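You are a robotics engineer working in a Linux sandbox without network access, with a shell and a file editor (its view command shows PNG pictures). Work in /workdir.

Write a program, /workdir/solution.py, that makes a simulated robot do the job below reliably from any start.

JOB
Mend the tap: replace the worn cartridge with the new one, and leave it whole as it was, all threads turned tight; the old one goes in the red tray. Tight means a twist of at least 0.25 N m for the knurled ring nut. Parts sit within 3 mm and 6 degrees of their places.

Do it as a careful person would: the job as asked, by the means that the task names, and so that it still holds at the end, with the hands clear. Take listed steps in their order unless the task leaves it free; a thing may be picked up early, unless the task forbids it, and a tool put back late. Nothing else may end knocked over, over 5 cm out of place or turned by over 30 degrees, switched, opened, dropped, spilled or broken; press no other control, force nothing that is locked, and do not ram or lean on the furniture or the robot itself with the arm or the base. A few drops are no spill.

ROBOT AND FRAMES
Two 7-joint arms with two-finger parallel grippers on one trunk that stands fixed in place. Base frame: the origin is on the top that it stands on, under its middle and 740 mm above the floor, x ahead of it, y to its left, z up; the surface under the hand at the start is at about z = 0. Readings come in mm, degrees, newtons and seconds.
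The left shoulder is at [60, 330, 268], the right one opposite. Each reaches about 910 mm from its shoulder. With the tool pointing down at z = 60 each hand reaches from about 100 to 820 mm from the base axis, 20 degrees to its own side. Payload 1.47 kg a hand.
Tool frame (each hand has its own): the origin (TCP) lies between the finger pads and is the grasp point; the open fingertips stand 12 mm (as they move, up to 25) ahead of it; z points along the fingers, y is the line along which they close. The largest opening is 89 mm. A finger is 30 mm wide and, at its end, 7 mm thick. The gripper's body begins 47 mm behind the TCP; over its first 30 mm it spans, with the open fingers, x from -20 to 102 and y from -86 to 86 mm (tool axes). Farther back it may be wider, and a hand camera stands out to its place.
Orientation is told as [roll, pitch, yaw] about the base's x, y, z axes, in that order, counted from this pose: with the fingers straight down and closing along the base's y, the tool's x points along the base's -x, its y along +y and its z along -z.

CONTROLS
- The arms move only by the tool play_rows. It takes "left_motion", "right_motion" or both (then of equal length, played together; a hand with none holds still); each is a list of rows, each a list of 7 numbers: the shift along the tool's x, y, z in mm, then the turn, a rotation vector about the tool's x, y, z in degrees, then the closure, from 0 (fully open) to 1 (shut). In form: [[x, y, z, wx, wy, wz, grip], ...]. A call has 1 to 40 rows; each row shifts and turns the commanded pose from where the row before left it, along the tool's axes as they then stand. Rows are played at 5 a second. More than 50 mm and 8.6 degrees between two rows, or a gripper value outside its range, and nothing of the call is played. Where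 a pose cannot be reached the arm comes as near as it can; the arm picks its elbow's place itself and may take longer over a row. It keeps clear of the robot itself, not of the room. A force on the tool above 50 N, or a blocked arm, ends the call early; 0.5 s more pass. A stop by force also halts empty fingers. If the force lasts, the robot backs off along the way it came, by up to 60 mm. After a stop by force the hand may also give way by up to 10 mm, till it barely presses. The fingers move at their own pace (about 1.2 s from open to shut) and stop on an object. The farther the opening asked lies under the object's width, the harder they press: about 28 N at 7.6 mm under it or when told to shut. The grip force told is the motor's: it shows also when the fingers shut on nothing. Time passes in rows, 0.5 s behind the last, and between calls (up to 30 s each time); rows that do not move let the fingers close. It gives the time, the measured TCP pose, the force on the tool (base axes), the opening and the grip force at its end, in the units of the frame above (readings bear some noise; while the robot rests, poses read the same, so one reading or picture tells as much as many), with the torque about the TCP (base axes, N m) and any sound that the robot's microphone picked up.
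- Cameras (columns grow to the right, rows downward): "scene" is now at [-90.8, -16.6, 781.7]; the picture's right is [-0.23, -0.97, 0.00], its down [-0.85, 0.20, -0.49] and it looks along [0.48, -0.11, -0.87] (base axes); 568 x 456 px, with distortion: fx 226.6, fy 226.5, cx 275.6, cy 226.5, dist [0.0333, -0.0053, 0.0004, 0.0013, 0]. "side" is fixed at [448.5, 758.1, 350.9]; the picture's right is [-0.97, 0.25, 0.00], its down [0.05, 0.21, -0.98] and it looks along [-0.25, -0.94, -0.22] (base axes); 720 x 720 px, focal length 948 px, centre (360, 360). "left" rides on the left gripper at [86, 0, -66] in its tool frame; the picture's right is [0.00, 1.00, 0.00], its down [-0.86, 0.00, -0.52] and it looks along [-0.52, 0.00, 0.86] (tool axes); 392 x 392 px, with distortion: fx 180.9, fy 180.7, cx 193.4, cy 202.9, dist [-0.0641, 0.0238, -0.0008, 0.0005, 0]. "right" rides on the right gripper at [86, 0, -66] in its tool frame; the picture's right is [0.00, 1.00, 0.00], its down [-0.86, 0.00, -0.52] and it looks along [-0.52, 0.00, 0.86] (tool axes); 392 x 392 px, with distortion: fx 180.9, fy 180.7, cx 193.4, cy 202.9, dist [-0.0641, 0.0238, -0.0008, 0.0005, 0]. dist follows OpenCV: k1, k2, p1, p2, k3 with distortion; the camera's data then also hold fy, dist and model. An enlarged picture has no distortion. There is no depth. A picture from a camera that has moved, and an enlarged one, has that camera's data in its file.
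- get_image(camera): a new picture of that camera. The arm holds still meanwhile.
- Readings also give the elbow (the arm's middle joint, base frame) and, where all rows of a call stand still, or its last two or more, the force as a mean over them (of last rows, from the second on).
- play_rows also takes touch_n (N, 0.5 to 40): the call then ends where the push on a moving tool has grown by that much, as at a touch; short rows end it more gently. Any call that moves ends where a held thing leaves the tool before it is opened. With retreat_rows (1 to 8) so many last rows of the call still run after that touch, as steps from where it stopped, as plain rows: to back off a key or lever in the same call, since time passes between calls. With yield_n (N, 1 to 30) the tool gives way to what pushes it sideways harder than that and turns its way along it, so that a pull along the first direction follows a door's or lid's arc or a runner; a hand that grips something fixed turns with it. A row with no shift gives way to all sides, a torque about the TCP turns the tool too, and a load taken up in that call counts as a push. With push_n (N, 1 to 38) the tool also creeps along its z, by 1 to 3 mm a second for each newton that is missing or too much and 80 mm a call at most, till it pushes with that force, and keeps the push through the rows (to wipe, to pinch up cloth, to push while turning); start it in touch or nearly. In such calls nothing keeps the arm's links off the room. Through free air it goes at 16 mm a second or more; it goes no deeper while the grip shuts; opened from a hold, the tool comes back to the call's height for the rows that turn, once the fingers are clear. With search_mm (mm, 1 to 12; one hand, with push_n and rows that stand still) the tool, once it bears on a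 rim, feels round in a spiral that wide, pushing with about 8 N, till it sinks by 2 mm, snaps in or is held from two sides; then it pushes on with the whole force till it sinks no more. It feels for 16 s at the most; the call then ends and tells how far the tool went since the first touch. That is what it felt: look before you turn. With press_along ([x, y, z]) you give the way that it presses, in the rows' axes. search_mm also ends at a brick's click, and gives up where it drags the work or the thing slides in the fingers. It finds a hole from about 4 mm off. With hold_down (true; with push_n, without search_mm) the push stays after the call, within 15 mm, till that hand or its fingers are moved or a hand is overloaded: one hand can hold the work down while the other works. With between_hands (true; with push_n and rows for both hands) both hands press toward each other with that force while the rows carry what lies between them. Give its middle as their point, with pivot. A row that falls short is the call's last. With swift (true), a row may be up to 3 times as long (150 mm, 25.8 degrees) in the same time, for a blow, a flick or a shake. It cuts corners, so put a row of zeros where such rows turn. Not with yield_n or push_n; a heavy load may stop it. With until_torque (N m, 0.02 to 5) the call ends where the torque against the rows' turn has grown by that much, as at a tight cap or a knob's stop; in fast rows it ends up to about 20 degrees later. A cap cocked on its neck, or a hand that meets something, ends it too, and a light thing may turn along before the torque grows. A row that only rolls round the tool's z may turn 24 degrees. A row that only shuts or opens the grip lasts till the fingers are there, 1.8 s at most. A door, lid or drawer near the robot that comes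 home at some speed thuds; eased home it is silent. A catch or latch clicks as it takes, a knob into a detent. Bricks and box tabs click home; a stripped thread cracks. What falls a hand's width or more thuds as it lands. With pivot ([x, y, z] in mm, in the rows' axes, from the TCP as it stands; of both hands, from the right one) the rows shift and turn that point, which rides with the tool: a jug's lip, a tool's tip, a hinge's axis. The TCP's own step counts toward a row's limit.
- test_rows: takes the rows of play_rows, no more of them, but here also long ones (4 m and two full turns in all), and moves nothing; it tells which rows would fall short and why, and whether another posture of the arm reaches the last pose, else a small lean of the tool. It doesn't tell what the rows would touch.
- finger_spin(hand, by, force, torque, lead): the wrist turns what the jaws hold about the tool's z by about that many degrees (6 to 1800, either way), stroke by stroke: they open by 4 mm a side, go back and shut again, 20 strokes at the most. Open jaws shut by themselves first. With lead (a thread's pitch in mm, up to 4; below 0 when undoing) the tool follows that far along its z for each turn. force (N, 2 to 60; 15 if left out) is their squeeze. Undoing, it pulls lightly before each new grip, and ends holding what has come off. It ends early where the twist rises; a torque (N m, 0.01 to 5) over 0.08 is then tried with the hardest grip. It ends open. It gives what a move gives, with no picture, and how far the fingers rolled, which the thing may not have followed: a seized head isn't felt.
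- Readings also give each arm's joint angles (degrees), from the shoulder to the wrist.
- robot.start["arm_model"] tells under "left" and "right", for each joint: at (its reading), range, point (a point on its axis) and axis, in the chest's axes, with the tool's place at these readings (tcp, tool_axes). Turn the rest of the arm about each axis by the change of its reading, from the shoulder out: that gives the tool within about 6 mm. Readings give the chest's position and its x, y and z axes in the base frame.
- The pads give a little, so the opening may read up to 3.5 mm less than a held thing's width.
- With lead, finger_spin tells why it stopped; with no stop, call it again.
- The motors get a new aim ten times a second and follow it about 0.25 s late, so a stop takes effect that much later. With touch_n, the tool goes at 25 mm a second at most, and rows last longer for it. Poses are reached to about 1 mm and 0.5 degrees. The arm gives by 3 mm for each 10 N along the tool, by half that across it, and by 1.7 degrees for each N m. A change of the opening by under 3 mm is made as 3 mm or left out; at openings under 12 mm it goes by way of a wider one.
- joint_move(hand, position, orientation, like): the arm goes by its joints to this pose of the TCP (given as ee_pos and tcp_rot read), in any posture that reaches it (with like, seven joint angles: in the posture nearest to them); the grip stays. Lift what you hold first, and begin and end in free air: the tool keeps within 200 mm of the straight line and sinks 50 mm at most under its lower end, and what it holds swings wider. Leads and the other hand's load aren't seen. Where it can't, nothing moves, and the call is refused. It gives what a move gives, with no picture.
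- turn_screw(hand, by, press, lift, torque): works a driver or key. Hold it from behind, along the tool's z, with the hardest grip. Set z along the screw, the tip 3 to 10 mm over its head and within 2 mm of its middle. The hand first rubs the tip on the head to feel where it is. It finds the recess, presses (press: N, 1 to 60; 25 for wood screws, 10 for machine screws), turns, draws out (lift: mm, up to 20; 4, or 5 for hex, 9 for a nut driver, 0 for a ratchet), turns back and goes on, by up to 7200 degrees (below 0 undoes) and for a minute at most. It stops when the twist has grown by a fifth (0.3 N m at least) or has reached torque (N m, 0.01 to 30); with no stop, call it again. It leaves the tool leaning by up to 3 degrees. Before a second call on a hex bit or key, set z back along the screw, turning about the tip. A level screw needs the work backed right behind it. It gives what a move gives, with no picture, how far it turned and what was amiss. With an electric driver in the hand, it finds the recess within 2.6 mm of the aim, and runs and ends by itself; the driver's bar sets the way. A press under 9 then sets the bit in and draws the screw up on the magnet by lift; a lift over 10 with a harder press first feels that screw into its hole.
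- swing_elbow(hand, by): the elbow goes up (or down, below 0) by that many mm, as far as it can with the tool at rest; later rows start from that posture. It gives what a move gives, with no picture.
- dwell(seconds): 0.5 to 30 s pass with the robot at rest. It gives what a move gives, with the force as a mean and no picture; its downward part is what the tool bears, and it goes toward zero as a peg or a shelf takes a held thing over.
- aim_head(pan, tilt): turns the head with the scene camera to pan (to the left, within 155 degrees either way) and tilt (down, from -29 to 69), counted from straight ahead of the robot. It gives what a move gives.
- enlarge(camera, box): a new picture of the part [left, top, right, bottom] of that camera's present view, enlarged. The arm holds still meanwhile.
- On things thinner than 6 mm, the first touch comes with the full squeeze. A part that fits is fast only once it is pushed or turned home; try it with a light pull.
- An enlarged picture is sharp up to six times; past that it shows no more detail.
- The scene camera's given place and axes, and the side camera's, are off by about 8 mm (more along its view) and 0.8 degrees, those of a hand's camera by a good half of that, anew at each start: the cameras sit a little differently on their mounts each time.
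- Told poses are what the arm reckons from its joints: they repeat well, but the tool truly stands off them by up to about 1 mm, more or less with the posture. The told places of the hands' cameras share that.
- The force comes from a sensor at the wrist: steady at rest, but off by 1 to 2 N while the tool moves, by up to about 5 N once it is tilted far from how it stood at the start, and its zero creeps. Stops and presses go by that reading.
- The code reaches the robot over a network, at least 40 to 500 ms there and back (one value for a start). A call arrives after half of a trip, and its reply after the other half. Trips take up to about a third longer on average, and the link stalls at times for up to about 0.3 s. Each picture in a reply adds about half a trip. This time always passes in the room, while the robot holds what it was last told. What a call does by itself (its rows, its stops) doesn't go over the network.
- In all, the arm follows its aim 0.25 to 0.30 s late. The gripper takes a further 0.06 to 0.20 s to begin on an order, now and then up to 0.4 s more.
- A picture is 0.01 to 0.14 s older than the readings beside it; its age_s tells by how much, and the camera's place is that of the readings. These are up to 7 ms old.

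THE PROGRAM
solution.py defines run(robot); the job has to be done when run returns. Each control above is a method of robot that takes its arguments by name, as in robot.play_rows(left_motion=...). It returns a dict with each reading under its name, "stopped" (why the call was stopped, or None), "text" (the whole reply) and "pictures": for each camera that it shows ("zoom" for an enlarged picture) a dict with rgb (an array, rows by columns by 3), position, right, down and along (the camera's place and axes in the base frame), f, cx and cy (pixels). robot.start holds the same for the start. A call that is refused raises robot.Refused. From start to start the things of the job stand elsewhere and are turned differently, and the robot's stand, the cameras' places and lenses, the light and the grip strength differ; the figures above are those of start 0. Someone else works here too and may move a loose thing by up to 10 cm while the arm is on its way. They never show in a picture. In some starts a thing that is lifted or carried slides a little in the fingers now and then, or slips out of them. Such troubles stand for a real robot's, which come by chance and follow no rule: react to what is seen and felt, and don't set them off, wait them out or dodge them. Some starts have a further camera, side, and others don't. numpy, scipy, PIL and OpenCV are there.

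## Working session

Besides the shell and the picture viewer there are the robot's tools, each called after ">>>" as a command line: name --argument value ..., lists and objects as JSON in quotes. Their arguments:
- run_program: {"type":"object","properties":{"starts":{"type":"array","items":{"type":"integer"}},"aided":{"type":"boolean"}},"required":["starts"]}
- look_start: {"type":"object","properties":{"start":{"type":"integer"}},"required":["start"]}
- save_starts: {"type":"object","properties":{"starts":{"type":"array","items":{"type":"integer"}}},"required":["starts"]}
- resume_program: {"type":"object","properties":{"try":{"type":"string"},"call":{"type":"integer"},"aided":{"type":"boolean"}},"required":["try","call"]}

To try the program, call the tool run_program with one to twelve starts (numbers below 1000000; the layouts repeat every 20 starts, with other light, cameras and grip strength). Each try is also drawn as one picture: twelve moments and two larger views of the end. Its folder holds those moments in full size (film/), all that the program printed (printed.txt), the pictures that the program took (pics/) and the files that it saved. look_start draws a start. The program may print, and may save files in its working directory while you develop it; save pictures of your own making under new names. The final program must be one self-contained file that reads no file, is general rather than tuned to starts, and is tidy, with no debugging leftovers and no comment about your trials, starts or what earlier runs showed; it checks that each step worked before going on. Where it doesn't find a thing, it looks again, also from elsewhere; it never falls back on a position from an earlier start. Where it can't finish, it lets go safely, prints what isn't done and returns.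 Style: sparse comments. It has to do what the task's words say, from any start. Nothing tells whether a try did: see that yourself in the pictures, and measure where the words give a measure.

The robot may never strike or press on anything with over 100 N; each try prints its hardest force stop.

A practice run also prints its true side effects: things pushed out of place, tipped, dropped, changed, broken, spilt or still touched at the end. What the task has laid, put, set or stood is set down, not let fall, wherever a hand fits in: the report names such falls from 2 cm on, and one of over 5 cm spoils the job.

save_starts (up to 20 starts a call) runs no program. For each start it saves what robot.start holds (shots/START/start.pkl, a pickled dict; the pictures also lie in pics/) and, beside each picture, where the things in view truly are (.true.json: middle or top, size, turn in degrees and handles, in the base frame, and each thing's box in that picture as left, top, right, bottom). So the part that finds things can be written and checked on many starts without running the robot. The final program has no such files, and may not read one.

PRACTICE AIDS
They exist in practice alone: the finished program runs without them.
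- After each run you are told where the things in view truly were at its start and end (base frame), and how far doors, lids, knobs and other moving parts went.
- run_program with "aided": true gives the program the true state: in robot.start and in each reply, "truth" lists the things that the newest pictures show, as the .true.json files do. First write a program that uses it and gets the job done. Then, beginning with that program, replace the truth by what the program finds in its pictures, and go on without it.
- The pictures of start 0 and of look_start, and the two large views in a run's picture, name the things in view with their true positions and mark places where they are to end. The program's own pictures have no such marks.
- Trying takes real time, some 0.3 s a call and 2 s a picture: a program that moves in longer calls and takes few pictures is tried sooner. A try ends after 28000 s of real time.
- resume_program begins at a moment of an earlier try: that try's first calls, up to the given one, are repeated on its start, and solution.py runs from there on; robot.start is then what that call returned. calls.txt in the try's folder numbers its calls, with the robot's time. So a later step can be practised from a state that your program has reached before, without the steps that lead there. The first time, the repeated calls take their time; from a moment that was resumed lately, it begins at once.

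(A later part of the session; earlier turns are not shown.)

>>> run_program --starts '[140,141,142,143,144,145,146,147,148,149,150,152]' --aided true

```text
start 140: the program ran to its end; ended at 642 s after 425 calls; force stops 0; side effects: none; picture: runs/044_start140/film.png
truly, at the start (base frame, mm): new cartridge middle [206.0, 86.0, 39.0], turned -69.0 degrees; chrome dome middle [320.0, 50.0, 122.0], turned -90.0 degrees; mixer lever middle [286.0, 50.0, 158.0], turned -90.0 degrees; worn cartridge middle [318.0, 50.0, 121.0], turned -90.0 degrees; scrap top [225.0, -128.0, 4.0], turned 38.0 degrees; leaflet middle [570.0, 41.0, 133.0], turned -90.0 degrees; red tray middle [225.0, -128.0, 13.0], turned 38.0 degrees
truly, at the end (base frame, mm): new cartridge middle [318.0, 50.0, 121.0], turned -91.0 degrees; chrome dome middle [320.0, 50.0, 122.0], turned -92.0 degrees; mixer lever middle [287.0, 50.0, 158.0], turned -90.0 degrees; worn cartridge middle [225.0, -132.0, 43.0], turned -115.0 degrees; scrap top [225.0, -128.0, 4.0], turned 38.0 degrees; red tray middle [225.0, -128.0, 13.0], turned 38.0 degrees; leaflet middle [570.0, 41.0, 133.0], turned -90.0 degrees

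start 141: the program ran to its end; ended at 734 s after 442 calls; force stops 0; side effects: none; picture: runs/044_start141/film.png
truly, at the start (base frame, mm): new cartridge middle [393.0, 35.0, 39.0], turned 47.0 degrees; chrome dome middle [220.0, 150.0, 122.0], turned -90.0 degrees; mixer lever middle [186.0, 150.0, 158.0], turned -90.0 degrees; worn cartridge middle [218.0, 150.0, 121.0], turned -90.0 degrees; scrap top [272.0, -191.0, 4.0], turned -107.0 degrees; leaflet middle [462.0, 320.0, 133.0], turned -106.0 degrees; red tray middle [272.0, -191.0, 13.0], turned -107.0 degrees
truly, at the end (base frame, mm): new cartridge middle [218.0, 150.0, 121.0], turned -91.0 degrees; chrome dome middle [220.0, 150.0, 122.0], turned -89.0 degrees; mixer lever middle [186.0, 149.0, 158.0], turned -89.0 degrees; worn cartridge middle [271.0, -195.0, 43.0], turned -82.0 degrees; scrap top [272.0, -191.0, 4.0], turned -107.0 degrees; red tray middle [272.0, -191.0, 13.0], turned -107.0 degrees

start 142: the program ran to its end; ended at 665 s after 433 calls; force stops 0; side effects: none; picture: runs/044_start142/film.png
truly, at the start (base frame, mm): new cartridge middle [202.0, -15.0, 39.0], turned 87.0 degrees; chrome dome middle [170.0, 200.0, 122.0], turned -90.0 degrees; mixer lever middle [136.0, 200.0, 158.0], turned -90.0 degrees; worn cartridge middle [168.0, 200.0, 121.0], turned -90.0 degrees; scrap top [173.0, -155.0, 4.0], turned -76.0 degrees; leaflet middle [414.0, 230.0, 133.0], turned -89.0 degrees; contact glue tube middle [490.0, 710.0, 75.0], turned -99.0 degrees
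truly, at the end (base frame, mm): new cartridge middle [169.0, 200.0, 121.0], turned -91.0 degrees; chrome dome middle [170.0, 200.0, 122.0], turned -90.0 degrees; mixer lever middle [137.0, 200.0, 158.0], turned -90.0 degrees; worn cartridge middle [172.0, -158.0, 43.0], turned -121.0 degrees; scrap top [173.0, -155.0, 4.0], turned -76.0 degrees; red tray middle [173.0, -155.0, 13.0], turned -76.0 degrees

start 143: the program ran to its end; ended at 739 s after 462 calls; force stops 0; side effects: none; picture: runs/044_start143/film.png
truly, at the start (base frame, mm): new cartridge middle [249.0, 61.0, 39.0], turned -167.0 degrees; chrome dome middle [170.0, 150.0, 122.0], turned -90.0 degrees; mixer lever middle [136.0, 150.0, 158.0], turned -90.0 degrees; scrap top [257.0, -53.0, 4.0], turned -102.0 degrees; leaflet middle [445.0, 312.0, 133.0], turned -70.0 degrees; contact glue tube middle [490.0, 660.0, 75.0], turned -99.0 degrees; red tray middle [257.0, -53.0, 13.0], turned -102.0 degrees
truly, at the end (base frame, mm): new cartridge middle [168.0, 150.0, 121.0], turned -90.0 degrees; chrome dome middle [170.0, 150.0, 122.0], turned -92.0 degrees; mixer lever middle [136.0, 150.0, 158.0], turned -90.0 degrees; worn cartridge middle [258.0, -55.0, 43.0], turned -62.0 degrees; scrap top [257.0, -53.0, 4.0], turned -102.0 degrees; red tray middle [257.0, -53.0, 13.0], turned -102.0 degrees

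start 144: the program ran to its end; ended at 660 s after 442 calls; force stops 0; side effects: none; picture: runs/044_start144/film.png
truly, at the start (base frame, mm): new cartridge middle [249.0, 113.0, 39.0], turned 60.0 degrees; chrome dome middle [320.0, 50.0, 122.0], turned -90.0 degrees; mixer lever middle [286.0, 50.0, 158.0], turned -90.0 degrees; scrap top [386.0, -154.0, 4.0], turned -135.0 degrees; red tray middle [386.0, -154.0, 13.0], turned -135.0 degrees; leaflet middle [631.0, 95.0, 133.0], turned -100.0 degrees
truly, at the end (base frame, mm): new cartridge middle [319.0, 50.0, 121.0], turned -90.0 degrees; chrome dome middle [320.0, 50.0, 122.0], turned -90.0 degrees; mixer lever middle [286.0, 49.0, 158.0], turned -89.0 degrees; worn cartridge middle [386.0, -157.0, 43.0], turned -102.0 degrees; scrap top [386.0, -154.0, 4.0], turned -135.0 degrees; red tray middle [386.0, -154.0, 13.0], turned -135.0 degrees; leaflet middle [631.0, 95.0, 133.0], turned -100.0 degrees

start 145: the program ran to its end; ended at 697 s after 446 calls; force stops 0; side effects: none; picture: runs/044_start145/film.png
truly, at the start (base frame, mm): new cartridge middle [218.0, 40.0, 39.0], turned -81.0 degrees; chrome dome middle [170.0, 150.0, 122.0], turned -90.0 degrees; mixer lever middle [136.0, 150.0, 158.0], turned -90.0 degrees; scrap top [188.0, -78.0, 4.0], turned -126.0 degrees; leaflet middle [435.0, 241.0, 133.0], turned -76.0 degrees; contact glue tube middle [490.0, 660.0, 75.0], turned -99.0 degrees; red tray middle [188.0, -78.0, 13.0], turned -126.0 degrees
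truly, at the end (base frame, mm): new cartridge middle [169.0, 150.0, 121.0], turned -91.0 degrees; chrome dome middle [170.0, 150.0, 122.0], turned -90.0 degrees; mixer lever middle [136.0, 150.0, 158.0], turned -90.0 degrees; worn cartridge middle [187.0, -81.0, 43.0], turned -103.0 degrees; scrap top [188.0, -78.0, 4.0], turned -126.0 degrees; red tray middle [188.0, -78.0, 13.0], turned -126.0 degrees

start 146: the program ran to its end; ended at 766 s after 460 calls; force stops 0; side effects: none; picture: runs/044_start146/film.png
truly, at the start (base frame, mm): new cartridge middle [293.0, -20.0, 39.0], turned -7.0 degrees; chrome dome middle [220.0, 150.0, 122.0], turned -90.0 degrees; mixer lever middle [186.0, 150.0, 158.0], turned -90.0 degrees; scrap top [278.0, -179.0, 4.0], turned -69.0 degrees; leaflet middle [492.0, 273.0, 133.0], turned -74.0 degrees; red tray middle [278.0, -179.0, 13.0], turned -69.0 degrees
truly, at the end (base frame, mm): new cartridge middle [218.0, 150.0, 121.0], turned -90.0 degrees; chrome dome middle [220.0, 150.0, 122.0], turned -83.0 degrees; mixer lever middle [186.0, 150.0, 158.0], turned -91.0 degrees; worn cartridge middle [276.0, -184.0, 43.0], turned -112.0 degrees; scrap top [278.0, -179.0, 4.0], turned -69.0 degrees; red tray middle [278.0, -179.0, 13.0], turned -69.0 degrees

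start 147: the program ran to its end; ended at 1315 s after 866 calls; force stops 0; side effects: none; picture: runs/044_start147/film.png
truly, at the start (base frame, mm): new cartridge middle [267.0, 181.0, 39.0], turned -100.0 degrees; chrome dome middle [170.0, 150.0, 122.0], turned -90.0 degrees; mixer lever middle [136.0, 150.0, 158.0], turned -90.0 degrees; worn cartridge middle [168.0, 150.0, 121.0], turned -90.0 degrees; scrap top [52.0, -175.0, 4.0], turned -61.0 degrees; leaflet middle [504.0, 131.0, 133.0], turned -88.0 degrees; contact glue tube middle [490.0, 660.0, 75.0], turned -99.0 degrees
truly, at the end (base frame, mm): new cartridge middle [168.0, 150.0, 121.0], turned -90.0 degrees; chrome dome middle [170.0, 150.0, 122.0], turned -91.0 degrees; mixer lever middle [136.0, 150.0, 158.0], turned -90.0 degrees; worn cartridge middle [52.0, -141.0, 43.0], turned -60.0 degrees; scrap top [52.0, -175.0, 4.0], turned -61.0 degrees; red tray middle [52.0, -175.0, 13.0], turned -61.0 degrees
lever: there is no free place for it
lever: there is no free place for it
lever: there is no free place for it
lever: there is no free place for it
lever: there is no free place for it
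lever: stopped in row 11 (left hand): the held thing left the tool; the commanded pose is now the measured one
lever: it is not where it was

start 148: the program ran to its end; ended at 657 s after 451 calls; force stops 0; side effects: none; picture: runs/044_start148/film.png
truly, at the start (base frame, mm): new cartridge middle [165.0, 115.0, 39.0], turned -72.0 degrees; chrome dome middle [270.0, 250.0, 122.0], turned -90.0 degrees; mixer lever middle [236.0, 250.0, 158.0], turned -90.0 degrees; scrap top [357.0, 55.0, 4.0], turned -83.0 degrees; leaflet middle [512.0, 395.0, 133.0], turned -87.0 degrees; red tray middle [357.0, 55.0, 13.0], turned -83.0 degrees
truly, at the end (base frame, mm): new cartridge middle [268.0, 250.0, 121.0], turned -88.0 degrees; chrome dome middle [270.0, 250.0, 122.0], turned -93.0 degrees; mixer lever middle [237.0, 250.0, 158.0], turned -89.0 degrees; worn cartridge middle [359.0, 54.0, 43.0], turned -89.0 degrees; scrap top [357.0, 55.0, 4.0], turned -83.0 degrees; red tray middle [357.0, 55.0, 13.0], turned -83.0 degrees; leaflet middle [512.0, 395.0, 133.0], turned -87.0 degrees

start 149: the program ran to its end; ended at 767 s after 476 calls; force stops 0; side effects: none; picture: runs/044_start149/film.png
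truly, at the start (base frame, mm): new cartridge middle [257.0, 39.0, 39.0], turned -165.0 degrees; chrome dome middle [320.0, 150.0, 122.0], turned -90.0 degrees; mixer lever middle [286.0, 150.0, 158.0], turned -90.0 degrees; scrap top [264.0, -150.0, 4.0], turned -85.0 degrees; leaflet middle [561.0, 299.0, 133.0], turned -107.0 degrees; red tray middle [264.0, -150.0, 13.0], turned -85.0 degrees
truly, at the end (base frame, mm): new cartridge middle [318.0, 150.0, 121.0], turned -91.0 degrees; chrome dome middle [320.0, 150.0, 122.0], turned -90.0 degrees; mixer lever middle [286.0, 151.0, 158.0], turned -92.0 degrees; worn cartridge middle [264.0, -156.0, 43.0], turned -67.0 degrees; scrap top [264.0, -150.0, 4.0], turned -85.0 degrees; red tray middle [264.0, -150.0, 13.0], turned -85.0 degrees
lever: stopped in row 6 (left hand): the held thing left the tool; the commanded pose is now the measured one

start 150: the program ran to its end; ended at 737 s after 514 calls; force stops 0; side effects: none; picture: runs/044_start150/film.png
truly, at the start (base frame, mm): new cartridge middle [319.0, 210.0, 39.0], turned 103.0 degrees; chrome dome middle [220.0, 200.0, 122.0], turned -90.0 degrees; mixer lever middle [186.0, 200.0, 158.0], turned -90.0 degrees; worn cartridge middle [218.0, 200.0, 121.0], turned -90.0 degrees; scrap top [165.0, -12.0, 4.0], turned -103.0 degrees; leaflet middle [512.0, 223.0, 133.0], turned -85.0 degrees; red tray middle [165.0, -12.0, 13.0], turned -103.0 degrees
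truly, at the end (base frame, mm): new cartridge middle [219.0, 200.0, 121.0], turned -89.0 degrees; chrome dome middle [220.0, 200.0, 122.0], turned -167.0 degrees; mixer lever middle [186.0, 201.0, 158.0], turned -92.0 degrees; worn cartridge middle [162.0, -13.0, 43.0], turned -88.0 degrees; scrap top [165.0, -12.0, 4.0], turned -103.0 degrees; red tray middle [165.0, -12.0, 13.0], turned -103.0 degrees
ring nut: stopped in row 6 (left hand): the held thing left the tool; the commanded pose is now the measured one
dome: stopped in row 6 (left hand): the held thing left the tool; the commanded pose is now the measured one

start 152: the program ran to its end; ended at 1047 s after 642 calls; force stops 0; side effects: none; picture: runs/044_start152/film.png
truly, at the start (base frame, mm): new cartridge middle [191.0, -41.0, 39.0], turned 149.0 degrees; chrome dome middle [170.0, 100.0, 122.0], turned -90.0 degrees; mixer lever middle [136.0, 100.0, 158.0], turned -90.0 degrees; worn cartridge middle [168.0, 100.0, 121.0], turned -90.0 degrees; scrap top [142.0, -165.0, 4.0], turned -109.0 degrees; leaflet middle [386.0, 137.0, 133.0], turned -72.0 degrees
truly, at the end (base frame, mm): new cartridge middle [169.0, 100.0, 121.0], turned -90.0 degrees; chrome dome middle [170.0, 100.0, 122.0], turned -90.0 degrees; mixer lever middle [137.0, 100.0, 158.0], turned -91.0 degrees; worn cartridge middle [139.0, -170.0, 43.0], turned -79.0 degrees; scrap top [142.0, -165.0, 4.0], turned -109.0 degrees; red tray middle [142.0, -165.0, 13.0], turned -109.0 degrees; leaflet middle [386.0, 137.0, 133.0], turned -72.0 degrees
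lever: stopped in row 7 (left hand): the held thing left the tool; the commanded pose is now the measured one
lever: it cannot be passed to the other hand
```

```bash
cd /workdir && ./sm 044 | head -80 && wc -l src/*.py && ls runs 2>/dev/null | tail -5; ls
```

```text
== runs/044_start140 146
== runs/044_start141 147
== runs/044_start142 145
== runs/044_start143 146
== runs/044_start144 146
== runs/044_start145 147
== runs/044_start146 147
== runs/044_start147 304
!! lever: there is no free place for it
!! lever: there is no free place for it
!! lever: there is no free place for it
!! lever: there is no free place for it
!! lever: there is no free place for it
!! lever: stopped in row 11 (left hand): the held thing left the tool; the commanded pose is now the measured one
!! lever: it is not where it was
== runs/044_start148 147
== runs/044_start149 160
!! lever: stopped in row 6 (left hand): the held thing left the tool; the commanded pose is now the measured one
== runs/044_start150 173
!! ring nut: stopped in row 6 (left hand): the held thing left the tool; the commanded pose is now the measured one
!! dome: stopped in row 6 (left hand): the held thing left the tool; the commanded pose is now the measured one
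== runs/044_start152 221
!! lever: stopped in row 7 (left hand): the held thing left the tool; the commanded pose is now the measured one
!! lever: it cannot be passed to the other hand
  181 src/1_geom.py
  176 src/2_vision.py
  216 src/3_arm.py
  265 src/4_bench.py
  109 src/5_search.py
  536 src/6_job.py
 1483 total
044_start147
044_start148
044_start149
044_start150
044_start152
dev
lg
lm.py
mk
mont.py
pics
runs
shots
show.py
sm
solution.py
src
start0
```

```bash
cd /workdir && cat src/5_search.py
```

```text
# Finding a part that has fallen or has been moved

FLOORS = {"table": 0, "wood": BOARD_TOP, "red": TRAY_FLOOR}


class Finder(Bench):

    def overlook(self, point, part, not_from=None):
        """Go to where the camera has a clear view of a place on the bench."""
        options = []
        for height, aside, yaw in itertools.product((200, 290), (0, -200, 200), range(0, 360, 30)):
            place = point * FLAT + height * UP + aside * unit(yaw + 90)
            goal = stance(place, self.arm.easy_yaw(place) + wrap(yaw - self.arm.easy_yaw(place)))
            eye = frame(goal)(EYE)
            room = self.room(np.linspace(eye, point * FLAT + 45 * UP, 30), part)
            alike = not_from is not None and span(eye - not_from) < 110
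            awkward = max(0, abs(span(place - self.arm.shoulder) - 385) - 215)
            options.append((goal, 0.1 * height + 0.2 * abs(aside) + 4 * max(0, 30 - room) + 80 * alike + awkward))
        return self.approach(options, 0, part)

    def resting(self, shape, point):
        """The poses in which a part can lie near a point."""
        floors = set(self.floor(point + 30 * unit(np.arange(0, 360, 45))))
        if shape.handle:
            ways = [(-25 * unit(heading), turned(heading, 7 if roll % 180 else 0, roll))
                    for heading in range(0, 360, 10) for roll in (0, 60, 90, 120, 180, 240, 270, 300)]
        else:
            tilts = (55, 70, 87, 110) if shape is CARTRIDGE else (25, 55, 90, 125, 155)
            lying = [turned(heading, tilt) for heading in range(0, 360, 10) for tilt in tilts]
            ways = [(0, axes) for axes in (turned(), turned(0, 180), *lying)]
        return [shape.laid(point * FLAT + shift + floor * UP, axes) for floor in floors for shift, axes in ways]

    def credit(self, views, part, pose):
        """From 0 to 1: whether the part can lie so, has its own colours and has floor round it."""
        def share(points, image):
            return np.mean([view.sample(image(view), points[None]) for view in views])

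        skin, middle, body = pose(part.shape.skin), part.shape.middle(pose), pose(part.shape.body)
        rests = -5 < (skin[:, 2] - self.floor(skin)).min() < 12
        if not (rests and self.room(skin, part) > -8 and self.room(middle[None], part) > 0):
            return 0
        if part.shape is CARTRIDGE and (share(body, lambda view: view.colour("blue")) > 0.12) != (part is self.new):
            return 0
        points = middle * FLAT + lattice(around(110, 5), around(110, 5), [self.floor(middle)])
        gaps = np.min([solid.gap(points + 15 * UP) for solid in part.shape.solids(pose)], 0)
        alone = share(points[abs(gaps - 16) < 8], lambda view: view.colour(*FLOORS))
        own = share(body, lambda view: view.colour(*part.colours))
        empty = share(body, lambda view: view.bare(*FLOORS))
        return (1 + alone) / 2 * min(1, own / 0.45) * np.clip(1.3 - 3 * empty, 0, 1)

    def identify(self, point, part, centred=False):
        """The part's best pose near a point, judged from two sides, and its score."""
        views = [self.arm.zoom(point + 15 * UP, 85)]
        self.overlook(point, part, not_from=views[0].eye)
        views.append(self.arm.zoom(point + 15 * UP, 85))
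        found = fits(views, part.shape, self.resting(part.shape, point), (36, 36, 0), ("xyc", "xyzabc"))
        pose, score = best_of((pose, (score - leaning) * self.credit(views, part, pose))
                              for (pose, score), leaning in zip(found, itertools.cycle((0, 0.06))))
        middle = part.shape.middle(pose)
        if not centred and score > 0.6 * part.likeness and span(middle - point) > 35:
            return best_of([(pose, score), self.identify(middle * FLAT + point[2] * UP, part, centred=True)])
        return pose, score

    def left_on_tap(self, part):
        """Whether the part sits on its seat or is perched over it."""
        seat, views, headings = self.seat(part), [], range(0, 360, 15)
        for best in self.arm.easy_yaw(seat.origin) + np.array([45, -45]):
            self.approach([(stance(self.tap(240 * UP), yaw), abs(yaw - best)) for yaw in yaws()], 0, part)
            views.append(self.arm.zoom(part.shape.middle(seat) + 15 * UP, 75))
        upright = [seat @ Pose(9 * UP, turned(heading)) for heading in (headings if part is self.lever else [0])]
        askew = [seat @ Pose(21 * UP, turned(heading, tilt)) for heading in headings for tilt in (12, 25, 38)]
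        found = fits(views, part.shape, upright, (0, 0, 21), ["zc" if part is self.lever else "z"])
        found += [(pose, score - 0.16) for pose, score in fits(views, part.shape, askew, (9, 9, 21), ["xyzabc"])]
        part.pose = best_of([(None, 0.42), *(item for item in found if item[0].origin[2] > part.seat - 3)])[0]
        return part.pose is not None

    def search(self, part):
        """Look for a part wherever the bench has not yet been seen bare, nearest to its last place first."""
        hint, part.pose = part.shape.middle(part.pose or self.tap), None
        if span(hint - self.tap.origin) < 70 and self.left_on_tap(part):
            return
        cells = Plan([], 0).points
        floor = self.floor(cells)
        cells = cells + floor[..., None] * UP
        unclear = (cells[..., 0] > 40) & (span(cells - hint) < 450)
        unclear &= self.room((cells * FLAT + 12 * UP)[..., None, :], part) > 0
        point, best = hint, (None, 0.8 * part.likeness)
        for _ in range(45):
            with contextlib.suppress(NoRoom):
                self.overlook(point, part)
                view = self.arm.look()
                for colour, height in FLOORS.items():
                    seen = (view.sample(view.bare(colour), cells) > 0.5) & (span(cells - view.eye) < 450)
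                    unclear &= ~seen | (floor != height)
                near = ndimage.binary_opening(unclear, np.ones((5, 5))) & (span(cells - point) < 40)
                if near.sum() > 25:
                    point = cells[near].mean(0)
                    best = best_of([best, self.identify(point, part)])
            unclear &= span(cells - point) > 25
            solid, wide = (ndimage.uniform_filter(np.float32(unclear), size) for size in (8, 30))
            cost = np.where(solid > 0.8, span(cells - hint) + 400 * wide, np.inf)
            if best[1] > part.likeness or np.isinf(cost.min()):
                break
            point = cells.reshape(-1, 3)[cost.argmin()]
        part.pose = best[0]
        if not part.pose and not self.left_on_tap(part):
            raise GiveUp(f"the {part.name} was not found")
```

```bash
cd /workdir && cat src/1_geom.py src/2_vision.py
```

```text
"""Replace a mixer tap's cartridge. Units: mm, degrees, N.

The left arm does the job and finds everything with its hand camera, by fitting outlines of the parts.
The right arm helps only to pick up a fallen part and to turn it upright.
"""
import contextlib
import functools
import itertools
import math

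import cv2
import numpy as np
from scipy import ndimage
from scipy.optimize import least_squares, minimize
from scipy.spatial.transform import Rotation

UP = np.array([0.0, 0.0, 1.0])
FLAT = np.array([1.0, 1.0, 0.0])


class Mishap(Exception):
    """A step went wrong and may be tried again."""


class NoRoom(Mishap):
    """The hand cannot get to a place."""


class GiveUp(Exception):
    """The job cannot be finished."""


# Geometry

def unit(angle):
    angle = np.radians(angle)
    return np.stack([np.cos(angle), np.sin(angle), 0 * angle], -1)


def bearing(vector):
    return math.degrees(math.atan2(vector[1], vector[0]))


def wrap(angle):
    return (angle + 180) % 360 - 180


def span(vector):
    return np.linalg.norm(np.asarray(vector)[..., :2], axis=-1)


def turned(yaw=0.0, pitch=0.0, roll=0.0):
    return Rotation.from_euler("xyz", [roll, pitch, yaw], degrees=True).as_matrix()


def lattice(xs, ys, zs):
    return np.stack(np.meshgrid(xs, ys, zs, indexing="ij"), -1).reshape(-1, 3).astype(float)


def around(reach, step):
    return step * np.arange(-(reach // step), reach // step + 1)


class Pose:
    def __init__(self, origin, axes=np.eye(3)):
        self.origin, self.axes = np.array(origin, float), axes

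    def __call__(self, points):
        return self.origin + np.asarray(points) @ self.axes.T

    def __matmul__(self, other):
        return Pose(self(other.origin), self.axes @ other.axes)

    def inverse(self):
        return Pose(-self.origin @ self.axes, self.axes.T)

    @property
    def heading(self):
        return bearing(self.axes[:, 0])

    @property
    def tilt(self):
        return math.degrees(math.acos(np.clip(self.axes[2, 2], -1, 1)))


class Solid:
    """A box between two corners in a frame, or the upright cylinder inside that box."""

    def __init__(self, pose, low, high, cylinder=False):
        self.pose, self.back, self.cylinder = pose, pose.inverse(), cylinder
        self.low, self.high = np.array(low, float), np.array(high, float)

    @classmethod
    def post(cls, pose, radius, height):
        return cls(pose, (-radius, -radius, 0), (radius, radius, height), True)

    def gap(self, points):
        local = self.back(points)
        out = np.maximum(self.low - local, local - self.high)
        if self.cylinder:
            out = np.stack([span(local) - self.high[0], out[..., 2]], -1)
        return np.linalg.norm(np.maximum(out, 0), axis=-1) + np.minimum(out.max(-1), 0)

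    def corners(self):
        if self.cylinder:
            ring = self.high[0] * unit(np.arange(0, 360, 30))
            return self.pose(np.vstack([ring, ring + self.high[2] * UP]))
        return self.pose(lattice(*zip(self.low, self.high)))


class Shape:
    """A turned part: its (radius, height) profile, plus a handle along x and painted dots.

    smooth: heights at which the profile bends without a crease, so that it shows only from the side.
    """

    def __init__(self, profile, handle=None, dots=(), smooth=()):
        self.profile, self.dots, self.smooth = np.array(profile, float), dots, smooth
        self.radius, self.height = self.profile.max(0)
        self.handle = Solid(Pose((0, 0, 0)), *handle) if handle else None
        self.skin = np.vstack([r * unit(np.arange(0, 360, 30)) + h * UP for r, h in profile if r > 0])
        if handle:
            (x0, y0, z0), (x1, y1, z1) = handle
            self.skin = np.vstack([self.skin, lattice(np.linspace(x0, x1, 5), (y0, y1), (z0, z1))])
        section = cv2.fillPoly(np.zeros((400, 160), np.uint8), [np.int32(4 * self.profile + [0, 8])], 1)
        self.section = cv2.erode(section, np.ones((5, 5), np.uint8)) > 0
        grid = lattice(around(90, 3), around(27, 3), range(0, 80, 3))
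        self.body = grid[self.contains(grid)]

    def solids(self, pose):
        tiers = ((15, 40), (11, 56), (5, 78)) if self is CARTRIDGE else ((self.radius, self.height),)
        solids = [Solid.post(pose, *tier) for tier in tiers]
        return solids + ([Solid(pose, self.handle.low, self.handle.high)] if self.handle else [])

    def laid(self, point, axes):
        """The pose in which the part, so turned, rests with its middle over a point."""
        return Pose(point - self.height / 2 * axes[:, 2] * FLAT - (self.skin @ axes[2]).min() * UP, axes)

    def middle(self, pose):
        return pose(self.height / 2 * UP)

    def contains(self, points):
        rows = np.clip(4 * points[..., 2] + 8, 0, 399).astype(int)
        inside = self.section[rows, np.clip(4 * span(points), 0, 159).astype(int)]
        return inside | (self.handle.gap(points) < -0.5) if self.handle else inside

    def outline(self, eye):
        """Points on the edges that an eye sees, and the edges' directions, in the part's frame."""
        points, directions, lines = [], [], []
        rings = [(0, r, h) for r, h in self.profile if r > 0] + list(self.dots)
        for side, radius, height in rings:
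            angles = np.linspace(0, 360, max(14, int(2.5 * radius)), endpoint=False)
            if height in self.smooth:
                ray = eye - height * UP
                angles = angles[unit(angles) @ ray - radius < 0.45 * np.linalg.norm(ray)]
            points.append(radius * unit(angles) + [0, side, height])
            directions.append(unit(angles + 90))
        for (r0, h0), (r1, h1) in zip(self.profile, self.profile[1:]):
            if h0 - h1 > 5 and abs(r0 - r1) < 1 and span(eye) > r0 > 0:
                for sign in (-1, 1):
                    rim = r0 * unit(bearing(eye) + sign * math.degrees(math.acos(r0 / span(eye))))
                    lines.append((rim + h0 * UP, rim + h1 * UP))
        if self.handle:
            lines += [(a, b) for a, b in itertools.combinations(self.handle.corners(), 2)
                      if np.count_nonzero(a - b) == 1 and max(a[0], b[0]) > 2 * self.radius]
        for a, b in lines:
            length = np.linalg.norm(b - a)
            points.append(np.linspace(a, b, int(length / 3) + 3)[1:-1])
            directions.append(np.tile((b - a) / length, (len(points[-1]), 1)))
        points, directions = np.vstack(points), np.vstack(directions)
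        rays = (eye - points) / np.linalg.norm(eye - points, axis=1, keepdims=True)
        seen = ~self.contains(points + rays * np.r_[1:50:0.7, 50:90:3][:, None, None]).any(0)
        return points[seen], directions[seen]


LEVER = Shape([(0, 27), (18.9, 27), (21.1, 22.3), (21.1, 15.4), (20.9, 0), (0, 0)],
              handle=((18, -9.5, 20.2), (87, 9.5, 26)), dots=((4, 2.8, 27), (-4, 2.8, 27)), smooth=(22.3, 15.4))
DOME = Shape([(11.9, 32.9), (22.4, 30.5), (26.1, 23.8), (25.7, 0), (23.5, 0), (23.5, 23), (21, 29)])
NUT = Shape([(12.5, 17.8), (22.2, 17.6), (22.2, 0), (19, 0), (19, 15), (11.7, 16.4)])
CARTRIDGE = Shape([(0, 77.8), (4.2, 77.8), (5.1, 76.5), (5.1, 55.6), (10, 55.6), (11.1, 54), (11.1, 40),
                   (14.9, 40), (14.9, 1.6), (0, 0)])


# Vision

class View:
    """A picture whose camera is corrected by a mounting error: a shift and a turn in its own axes."""

    def __init__(self, picture, error, green):
        self.picture, self.green = picture, green
        axes = np.array([picture["right"], picture["down"], picture["along"]], float).T
        self.camera = Pose(picture["position"], axes) @ Pose(error[:3], turned(*error[:2:-1]))
        self.eye, self.axes = self.camera.origin, self.camera.axes
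        self.fields = {}

    def project(self, points):
        local = (np.asarray(points) - self.eye) @ self.axes
        depth = np.maximum(local[..., 2], 1)
        x, y = np.clip(local[..., 0] / depth, -2, 2), np.clip(local[..., 1] / depth, -2, 2)
        if "dist" in self.picture:
            k1, k2, p1, p2, k3 = self.picture["dist"]
            r2 = x * x + y * y
            gain = 1 + r2 * (k1 + r2 * (k2 + r2 * k3))
            x, y = (x * gain + 2 * p1 * x * y + p2 * (r2 + 2 * x * x),
                    y * gain + 2 * p2 * x * y + p1 * (r2 + 2 * y * y))
        f = self.picture["f"]
        return np.stack([f * x + self.picture["cx"], self.picture.get("fy", f) * y + self.picture["cy"]], -1)

    def scale(self, point):
        return self.picture["f"] / ((point - self.eye) @ self.axes[:, 2])

    def sample(self, image, points):
        """Values of an image under a two-dimensional array of points; zero outside the picture."""
        return cv2.remap(np.float32(image), np.float32(self.project(points)), None, cv2.INTER_LINEAR)

    def logs(self, blur):
        return np.log(cv2.GaussianBlur(np.float32(self.picture["rgb"]), (0, 0), blur) + 8)

    def tint(self):
        logs = self.logs(0.8)
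        return np.dstack([logs[..., 0] - logs[..., 1], logs[..., 2] - logs[..., 1]]) - self.green

    def table_tint(self):
        """The tint of the table, which is the least red of the large surfaces."""
        tints = self.tint()[:220].reshape(-1, 2)
        rough = np.median(tints[tints[:, 0] < np.percentile(tints[:, 0], 20)], 0)
        return np.median(tints[span(tints - rough) < 0.1], 0)

    def colour(self, *names):
        """Where any of the named colours shows. Chrome is what has none of the others."""
        red, blue = np.moveaxis(self.tint(), -1, 0)
        colours = {"table": np.hypot(red - 0.02, blue - 0.01) < 0.09,
                   "wood": (abs(red - 0.34) < 0.13) & (abs(blue + 0.21) < 0.18),
                   "red": (red > 0.45) & (blue > -0.15),
                   "blue": blue - red > 0.35,
                   "brass": (blue < -0.45) & (red > 0.1)}
        colours.update(chrome=~np.any([*colours.values()], 0), paper=np.hypot(red - 0.16, blue - 0.13) < 0.09)
        return np.any([colours[name] for name in names], 0)

    def edges(self, blur):
        """Edge direction as a unit vector at twice its angle, so that light and dark sides agree."""
        if blur not in self.fields:
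            logs = self.logs(1.4)
            gx, gy = cv2.Sobel(logs, -1, 1, 0) / 8, cv2.Sobel(logs, -1, 0, 1) / 8
            xx, yy, xy = (gx * gx).sum(2), (gy * gy).sum(2), (gx * gy).sum(2)
            field = np.dstack([yy - xx, -2 * xy]) / (xx + yy + 0.03 ** 2)[..., None]
            self.fields[blur] = cv2.GaussianBlur(field, (0, 0), blur)
        return self.fields[blur]

    def bare(self, *colours):
        """Where a surface of such a colour shows with nothing on it, not even chrome that mirrors it."""
        return ndimage.binary_erosion(self.colour(*colours) & (span(self.edges(0.8)) < 0.4), iterations=4)

    def agreement(self, outline, pose, shifts, blur):
        """How well the picture's edges follow an outline at a pose, for each of the shifts."""
        points = pose(outline[0])
        along = self.project(points + 0.1 * outline[1] @ pose.axes.T) - self.project(points)
        angle = 2 * np.arctan2(along[:, 1], along[:, 0])
        found = self.sample(self.edges(blur), points + shifts[:, None])
        return (found[..., 0] @ np.cos(angle) + found[..., 1] @ np.sin(angle)) / len(points)


def fits(views, shape, guesses, reach, frees):
    """Poses near the guesses that fit the views best, each with a score from 0 to 1.

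    Each entry of frees names what is refined: shifts along x, y, z and turns a, b, c about them.
    """
    def outlines(pose):
        return [shape.outline(pose.inverse()(view.eye)) for view in views]

    def scores(lines, pose, shifts, blur):
        return np.mean([view.agreement(line, pose, shifts, blur) for view, line in zip(views, lines)], 0)

    def varied(pose, free, values):
        change = np.zeros(6)
        change[["xyzabc".index(name) for name in free]] = values
        turn = Rotation.from_rotvec(np.radians(2 * change[3:])).as_matrix()
        return Pose(pose.origin + change[:3], turn @ pose.axes)

    def refine(pose, free):
        for blur, size in ((coarse, step), (0.8, 0.5)):
            lines = outlines(pose)
            simplex = size * np.vstack([np.zeros(len(free)), np.eye(len(free))])
            best = minimize(lambda x: -scores(lines, varied(pose, free, x), np.zeros((1, 3)), blur)[0], simplex[0],
                            method="Nelder-Mead", bounds=[(-10, 10)] * len(free),
                            options=dict(initial_simplex=simplex, xatol=0.05, fatol=1e-3))
            pose = varied(pose, free, best.x)
        return pose, -best.fun

    step, coarse = (1.5, 2.5) if max(reach) <= 12 else (2, 2.5) if len(views) > 1 else (2.5, 5)
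    shifts = lattice(*(around(r, step) for r in reach))
    rough = []
    for guess in guesses:
        values = scores(outlines(guess), guess, shifts, coarse)
        rough.append((Pose(guess.origin + shifts[values.argmax()], guess.axes), values.max()))
    rough.sort(key=lambda item: -item[1])
    tilts = [round(pose.tilt) for pose, _ in rough]
    return [refine(pose, free) for rank, (pose, _) in enumerate(rough) for free in frees
            if rank < 4 or tilts[:rank].count(tilts[rank]) < 2]


def best_of(scored):
    return max(scored, key=lambda item: item[1])


def fit(views, shape, guesses, reach, free):
    return best_of(fits(views, shape, guesses, reach, [free]))


def find_lug(view, pose):
    """The cartridge's pose turned so that x points at its red lug, or None if no lug shows."""
    lug = lattice((15.5, 16.7, 17.8), np.linspace(-2.2, 2.2, 7), (32, 35, 38, 40))
    points = np.array([pose(lug @ turned(angle).T) for angle in range(360)])
    red = view.sample(np.clip(view.tint()[..., 0] / 0.5, 0, 1) * ~view.colour("brass"), points).mean(1)
    contrast = red - np.maximum(np.roll(red, 25), np.roll(red, -25))
    peak = int(ndimage.gaussian_filter1d(contrast, 2, mode="wrap").argmax())
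    return Pose(pose.origin, pose.axes @ turned(peak)) if contrast[peak] > 0.35 else None


class Plan:
    """Colours of several views laid on a level plane, except where a sheet stands in the way."""

    STEP = 4
    XS, YS = np.arange(-100, 860, STEP), np.arange(-700, 700, STEP)

    def __init__(self, views, height, sheet=None):
        self.views, self.sheet = views, sheet
        self.points = lattice(self.XS, self.YS, [height]).reshape(len(self.XS), len(self.YS), 3)

    def visible(self, view):
        if not self.sheet:
            return True
        eye, points = self.sheet.back(view.eye), self.sheet.back(self.points)
        share = np.clip(eye[0] / (eye[0] - points[..., :1] + 1e-9), 0, 1)
        return self.sheet.gap(self.sheet.pose(eye + share * (points - eye))) > 1

    def layer(self, colour):
        return np.max([view.sample(view.colour(colour), self.points) * self.visible(view) for view in self.views], 0)

    def match(self, patches, headings, region, least):
        """The pose at which patches (colour, weight, x0, x1, half width) collect most, or None if too little."""
        offsets = around(260, self.STEP)
        window = lattice(offsets, offsets, [0]).reshape(len(offsets), len(offsets), 3)
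        layers = {colour: self.layer(colour) for colour, *_ in patches}
        allowed, best = region.gap(self.points) <= 0, (None, least)
        for heading in headings:
            x, y = window @ unit(heading), window @ unit(heading + 90)
            total = 0
            for colour, weight, x0, x1, half in patches:
                kernel = np.float32((x > x0) & (x < x1) & (abs(y) < half))
                total = total + cv2.filter2D(layers[colour], -1, kernel * weight / kernel.sum())
            total = np.where(allowed, total, -1)
            if total.max() > best[1]:
                near = ndimage.label(total > total.max() - 0.01)[0]
                place = self.points[near == near.flat[total.argmax()]].mean(0) * FLAT
                best = Pose(place, turned(heading)), total.max()
        return best[0]
```

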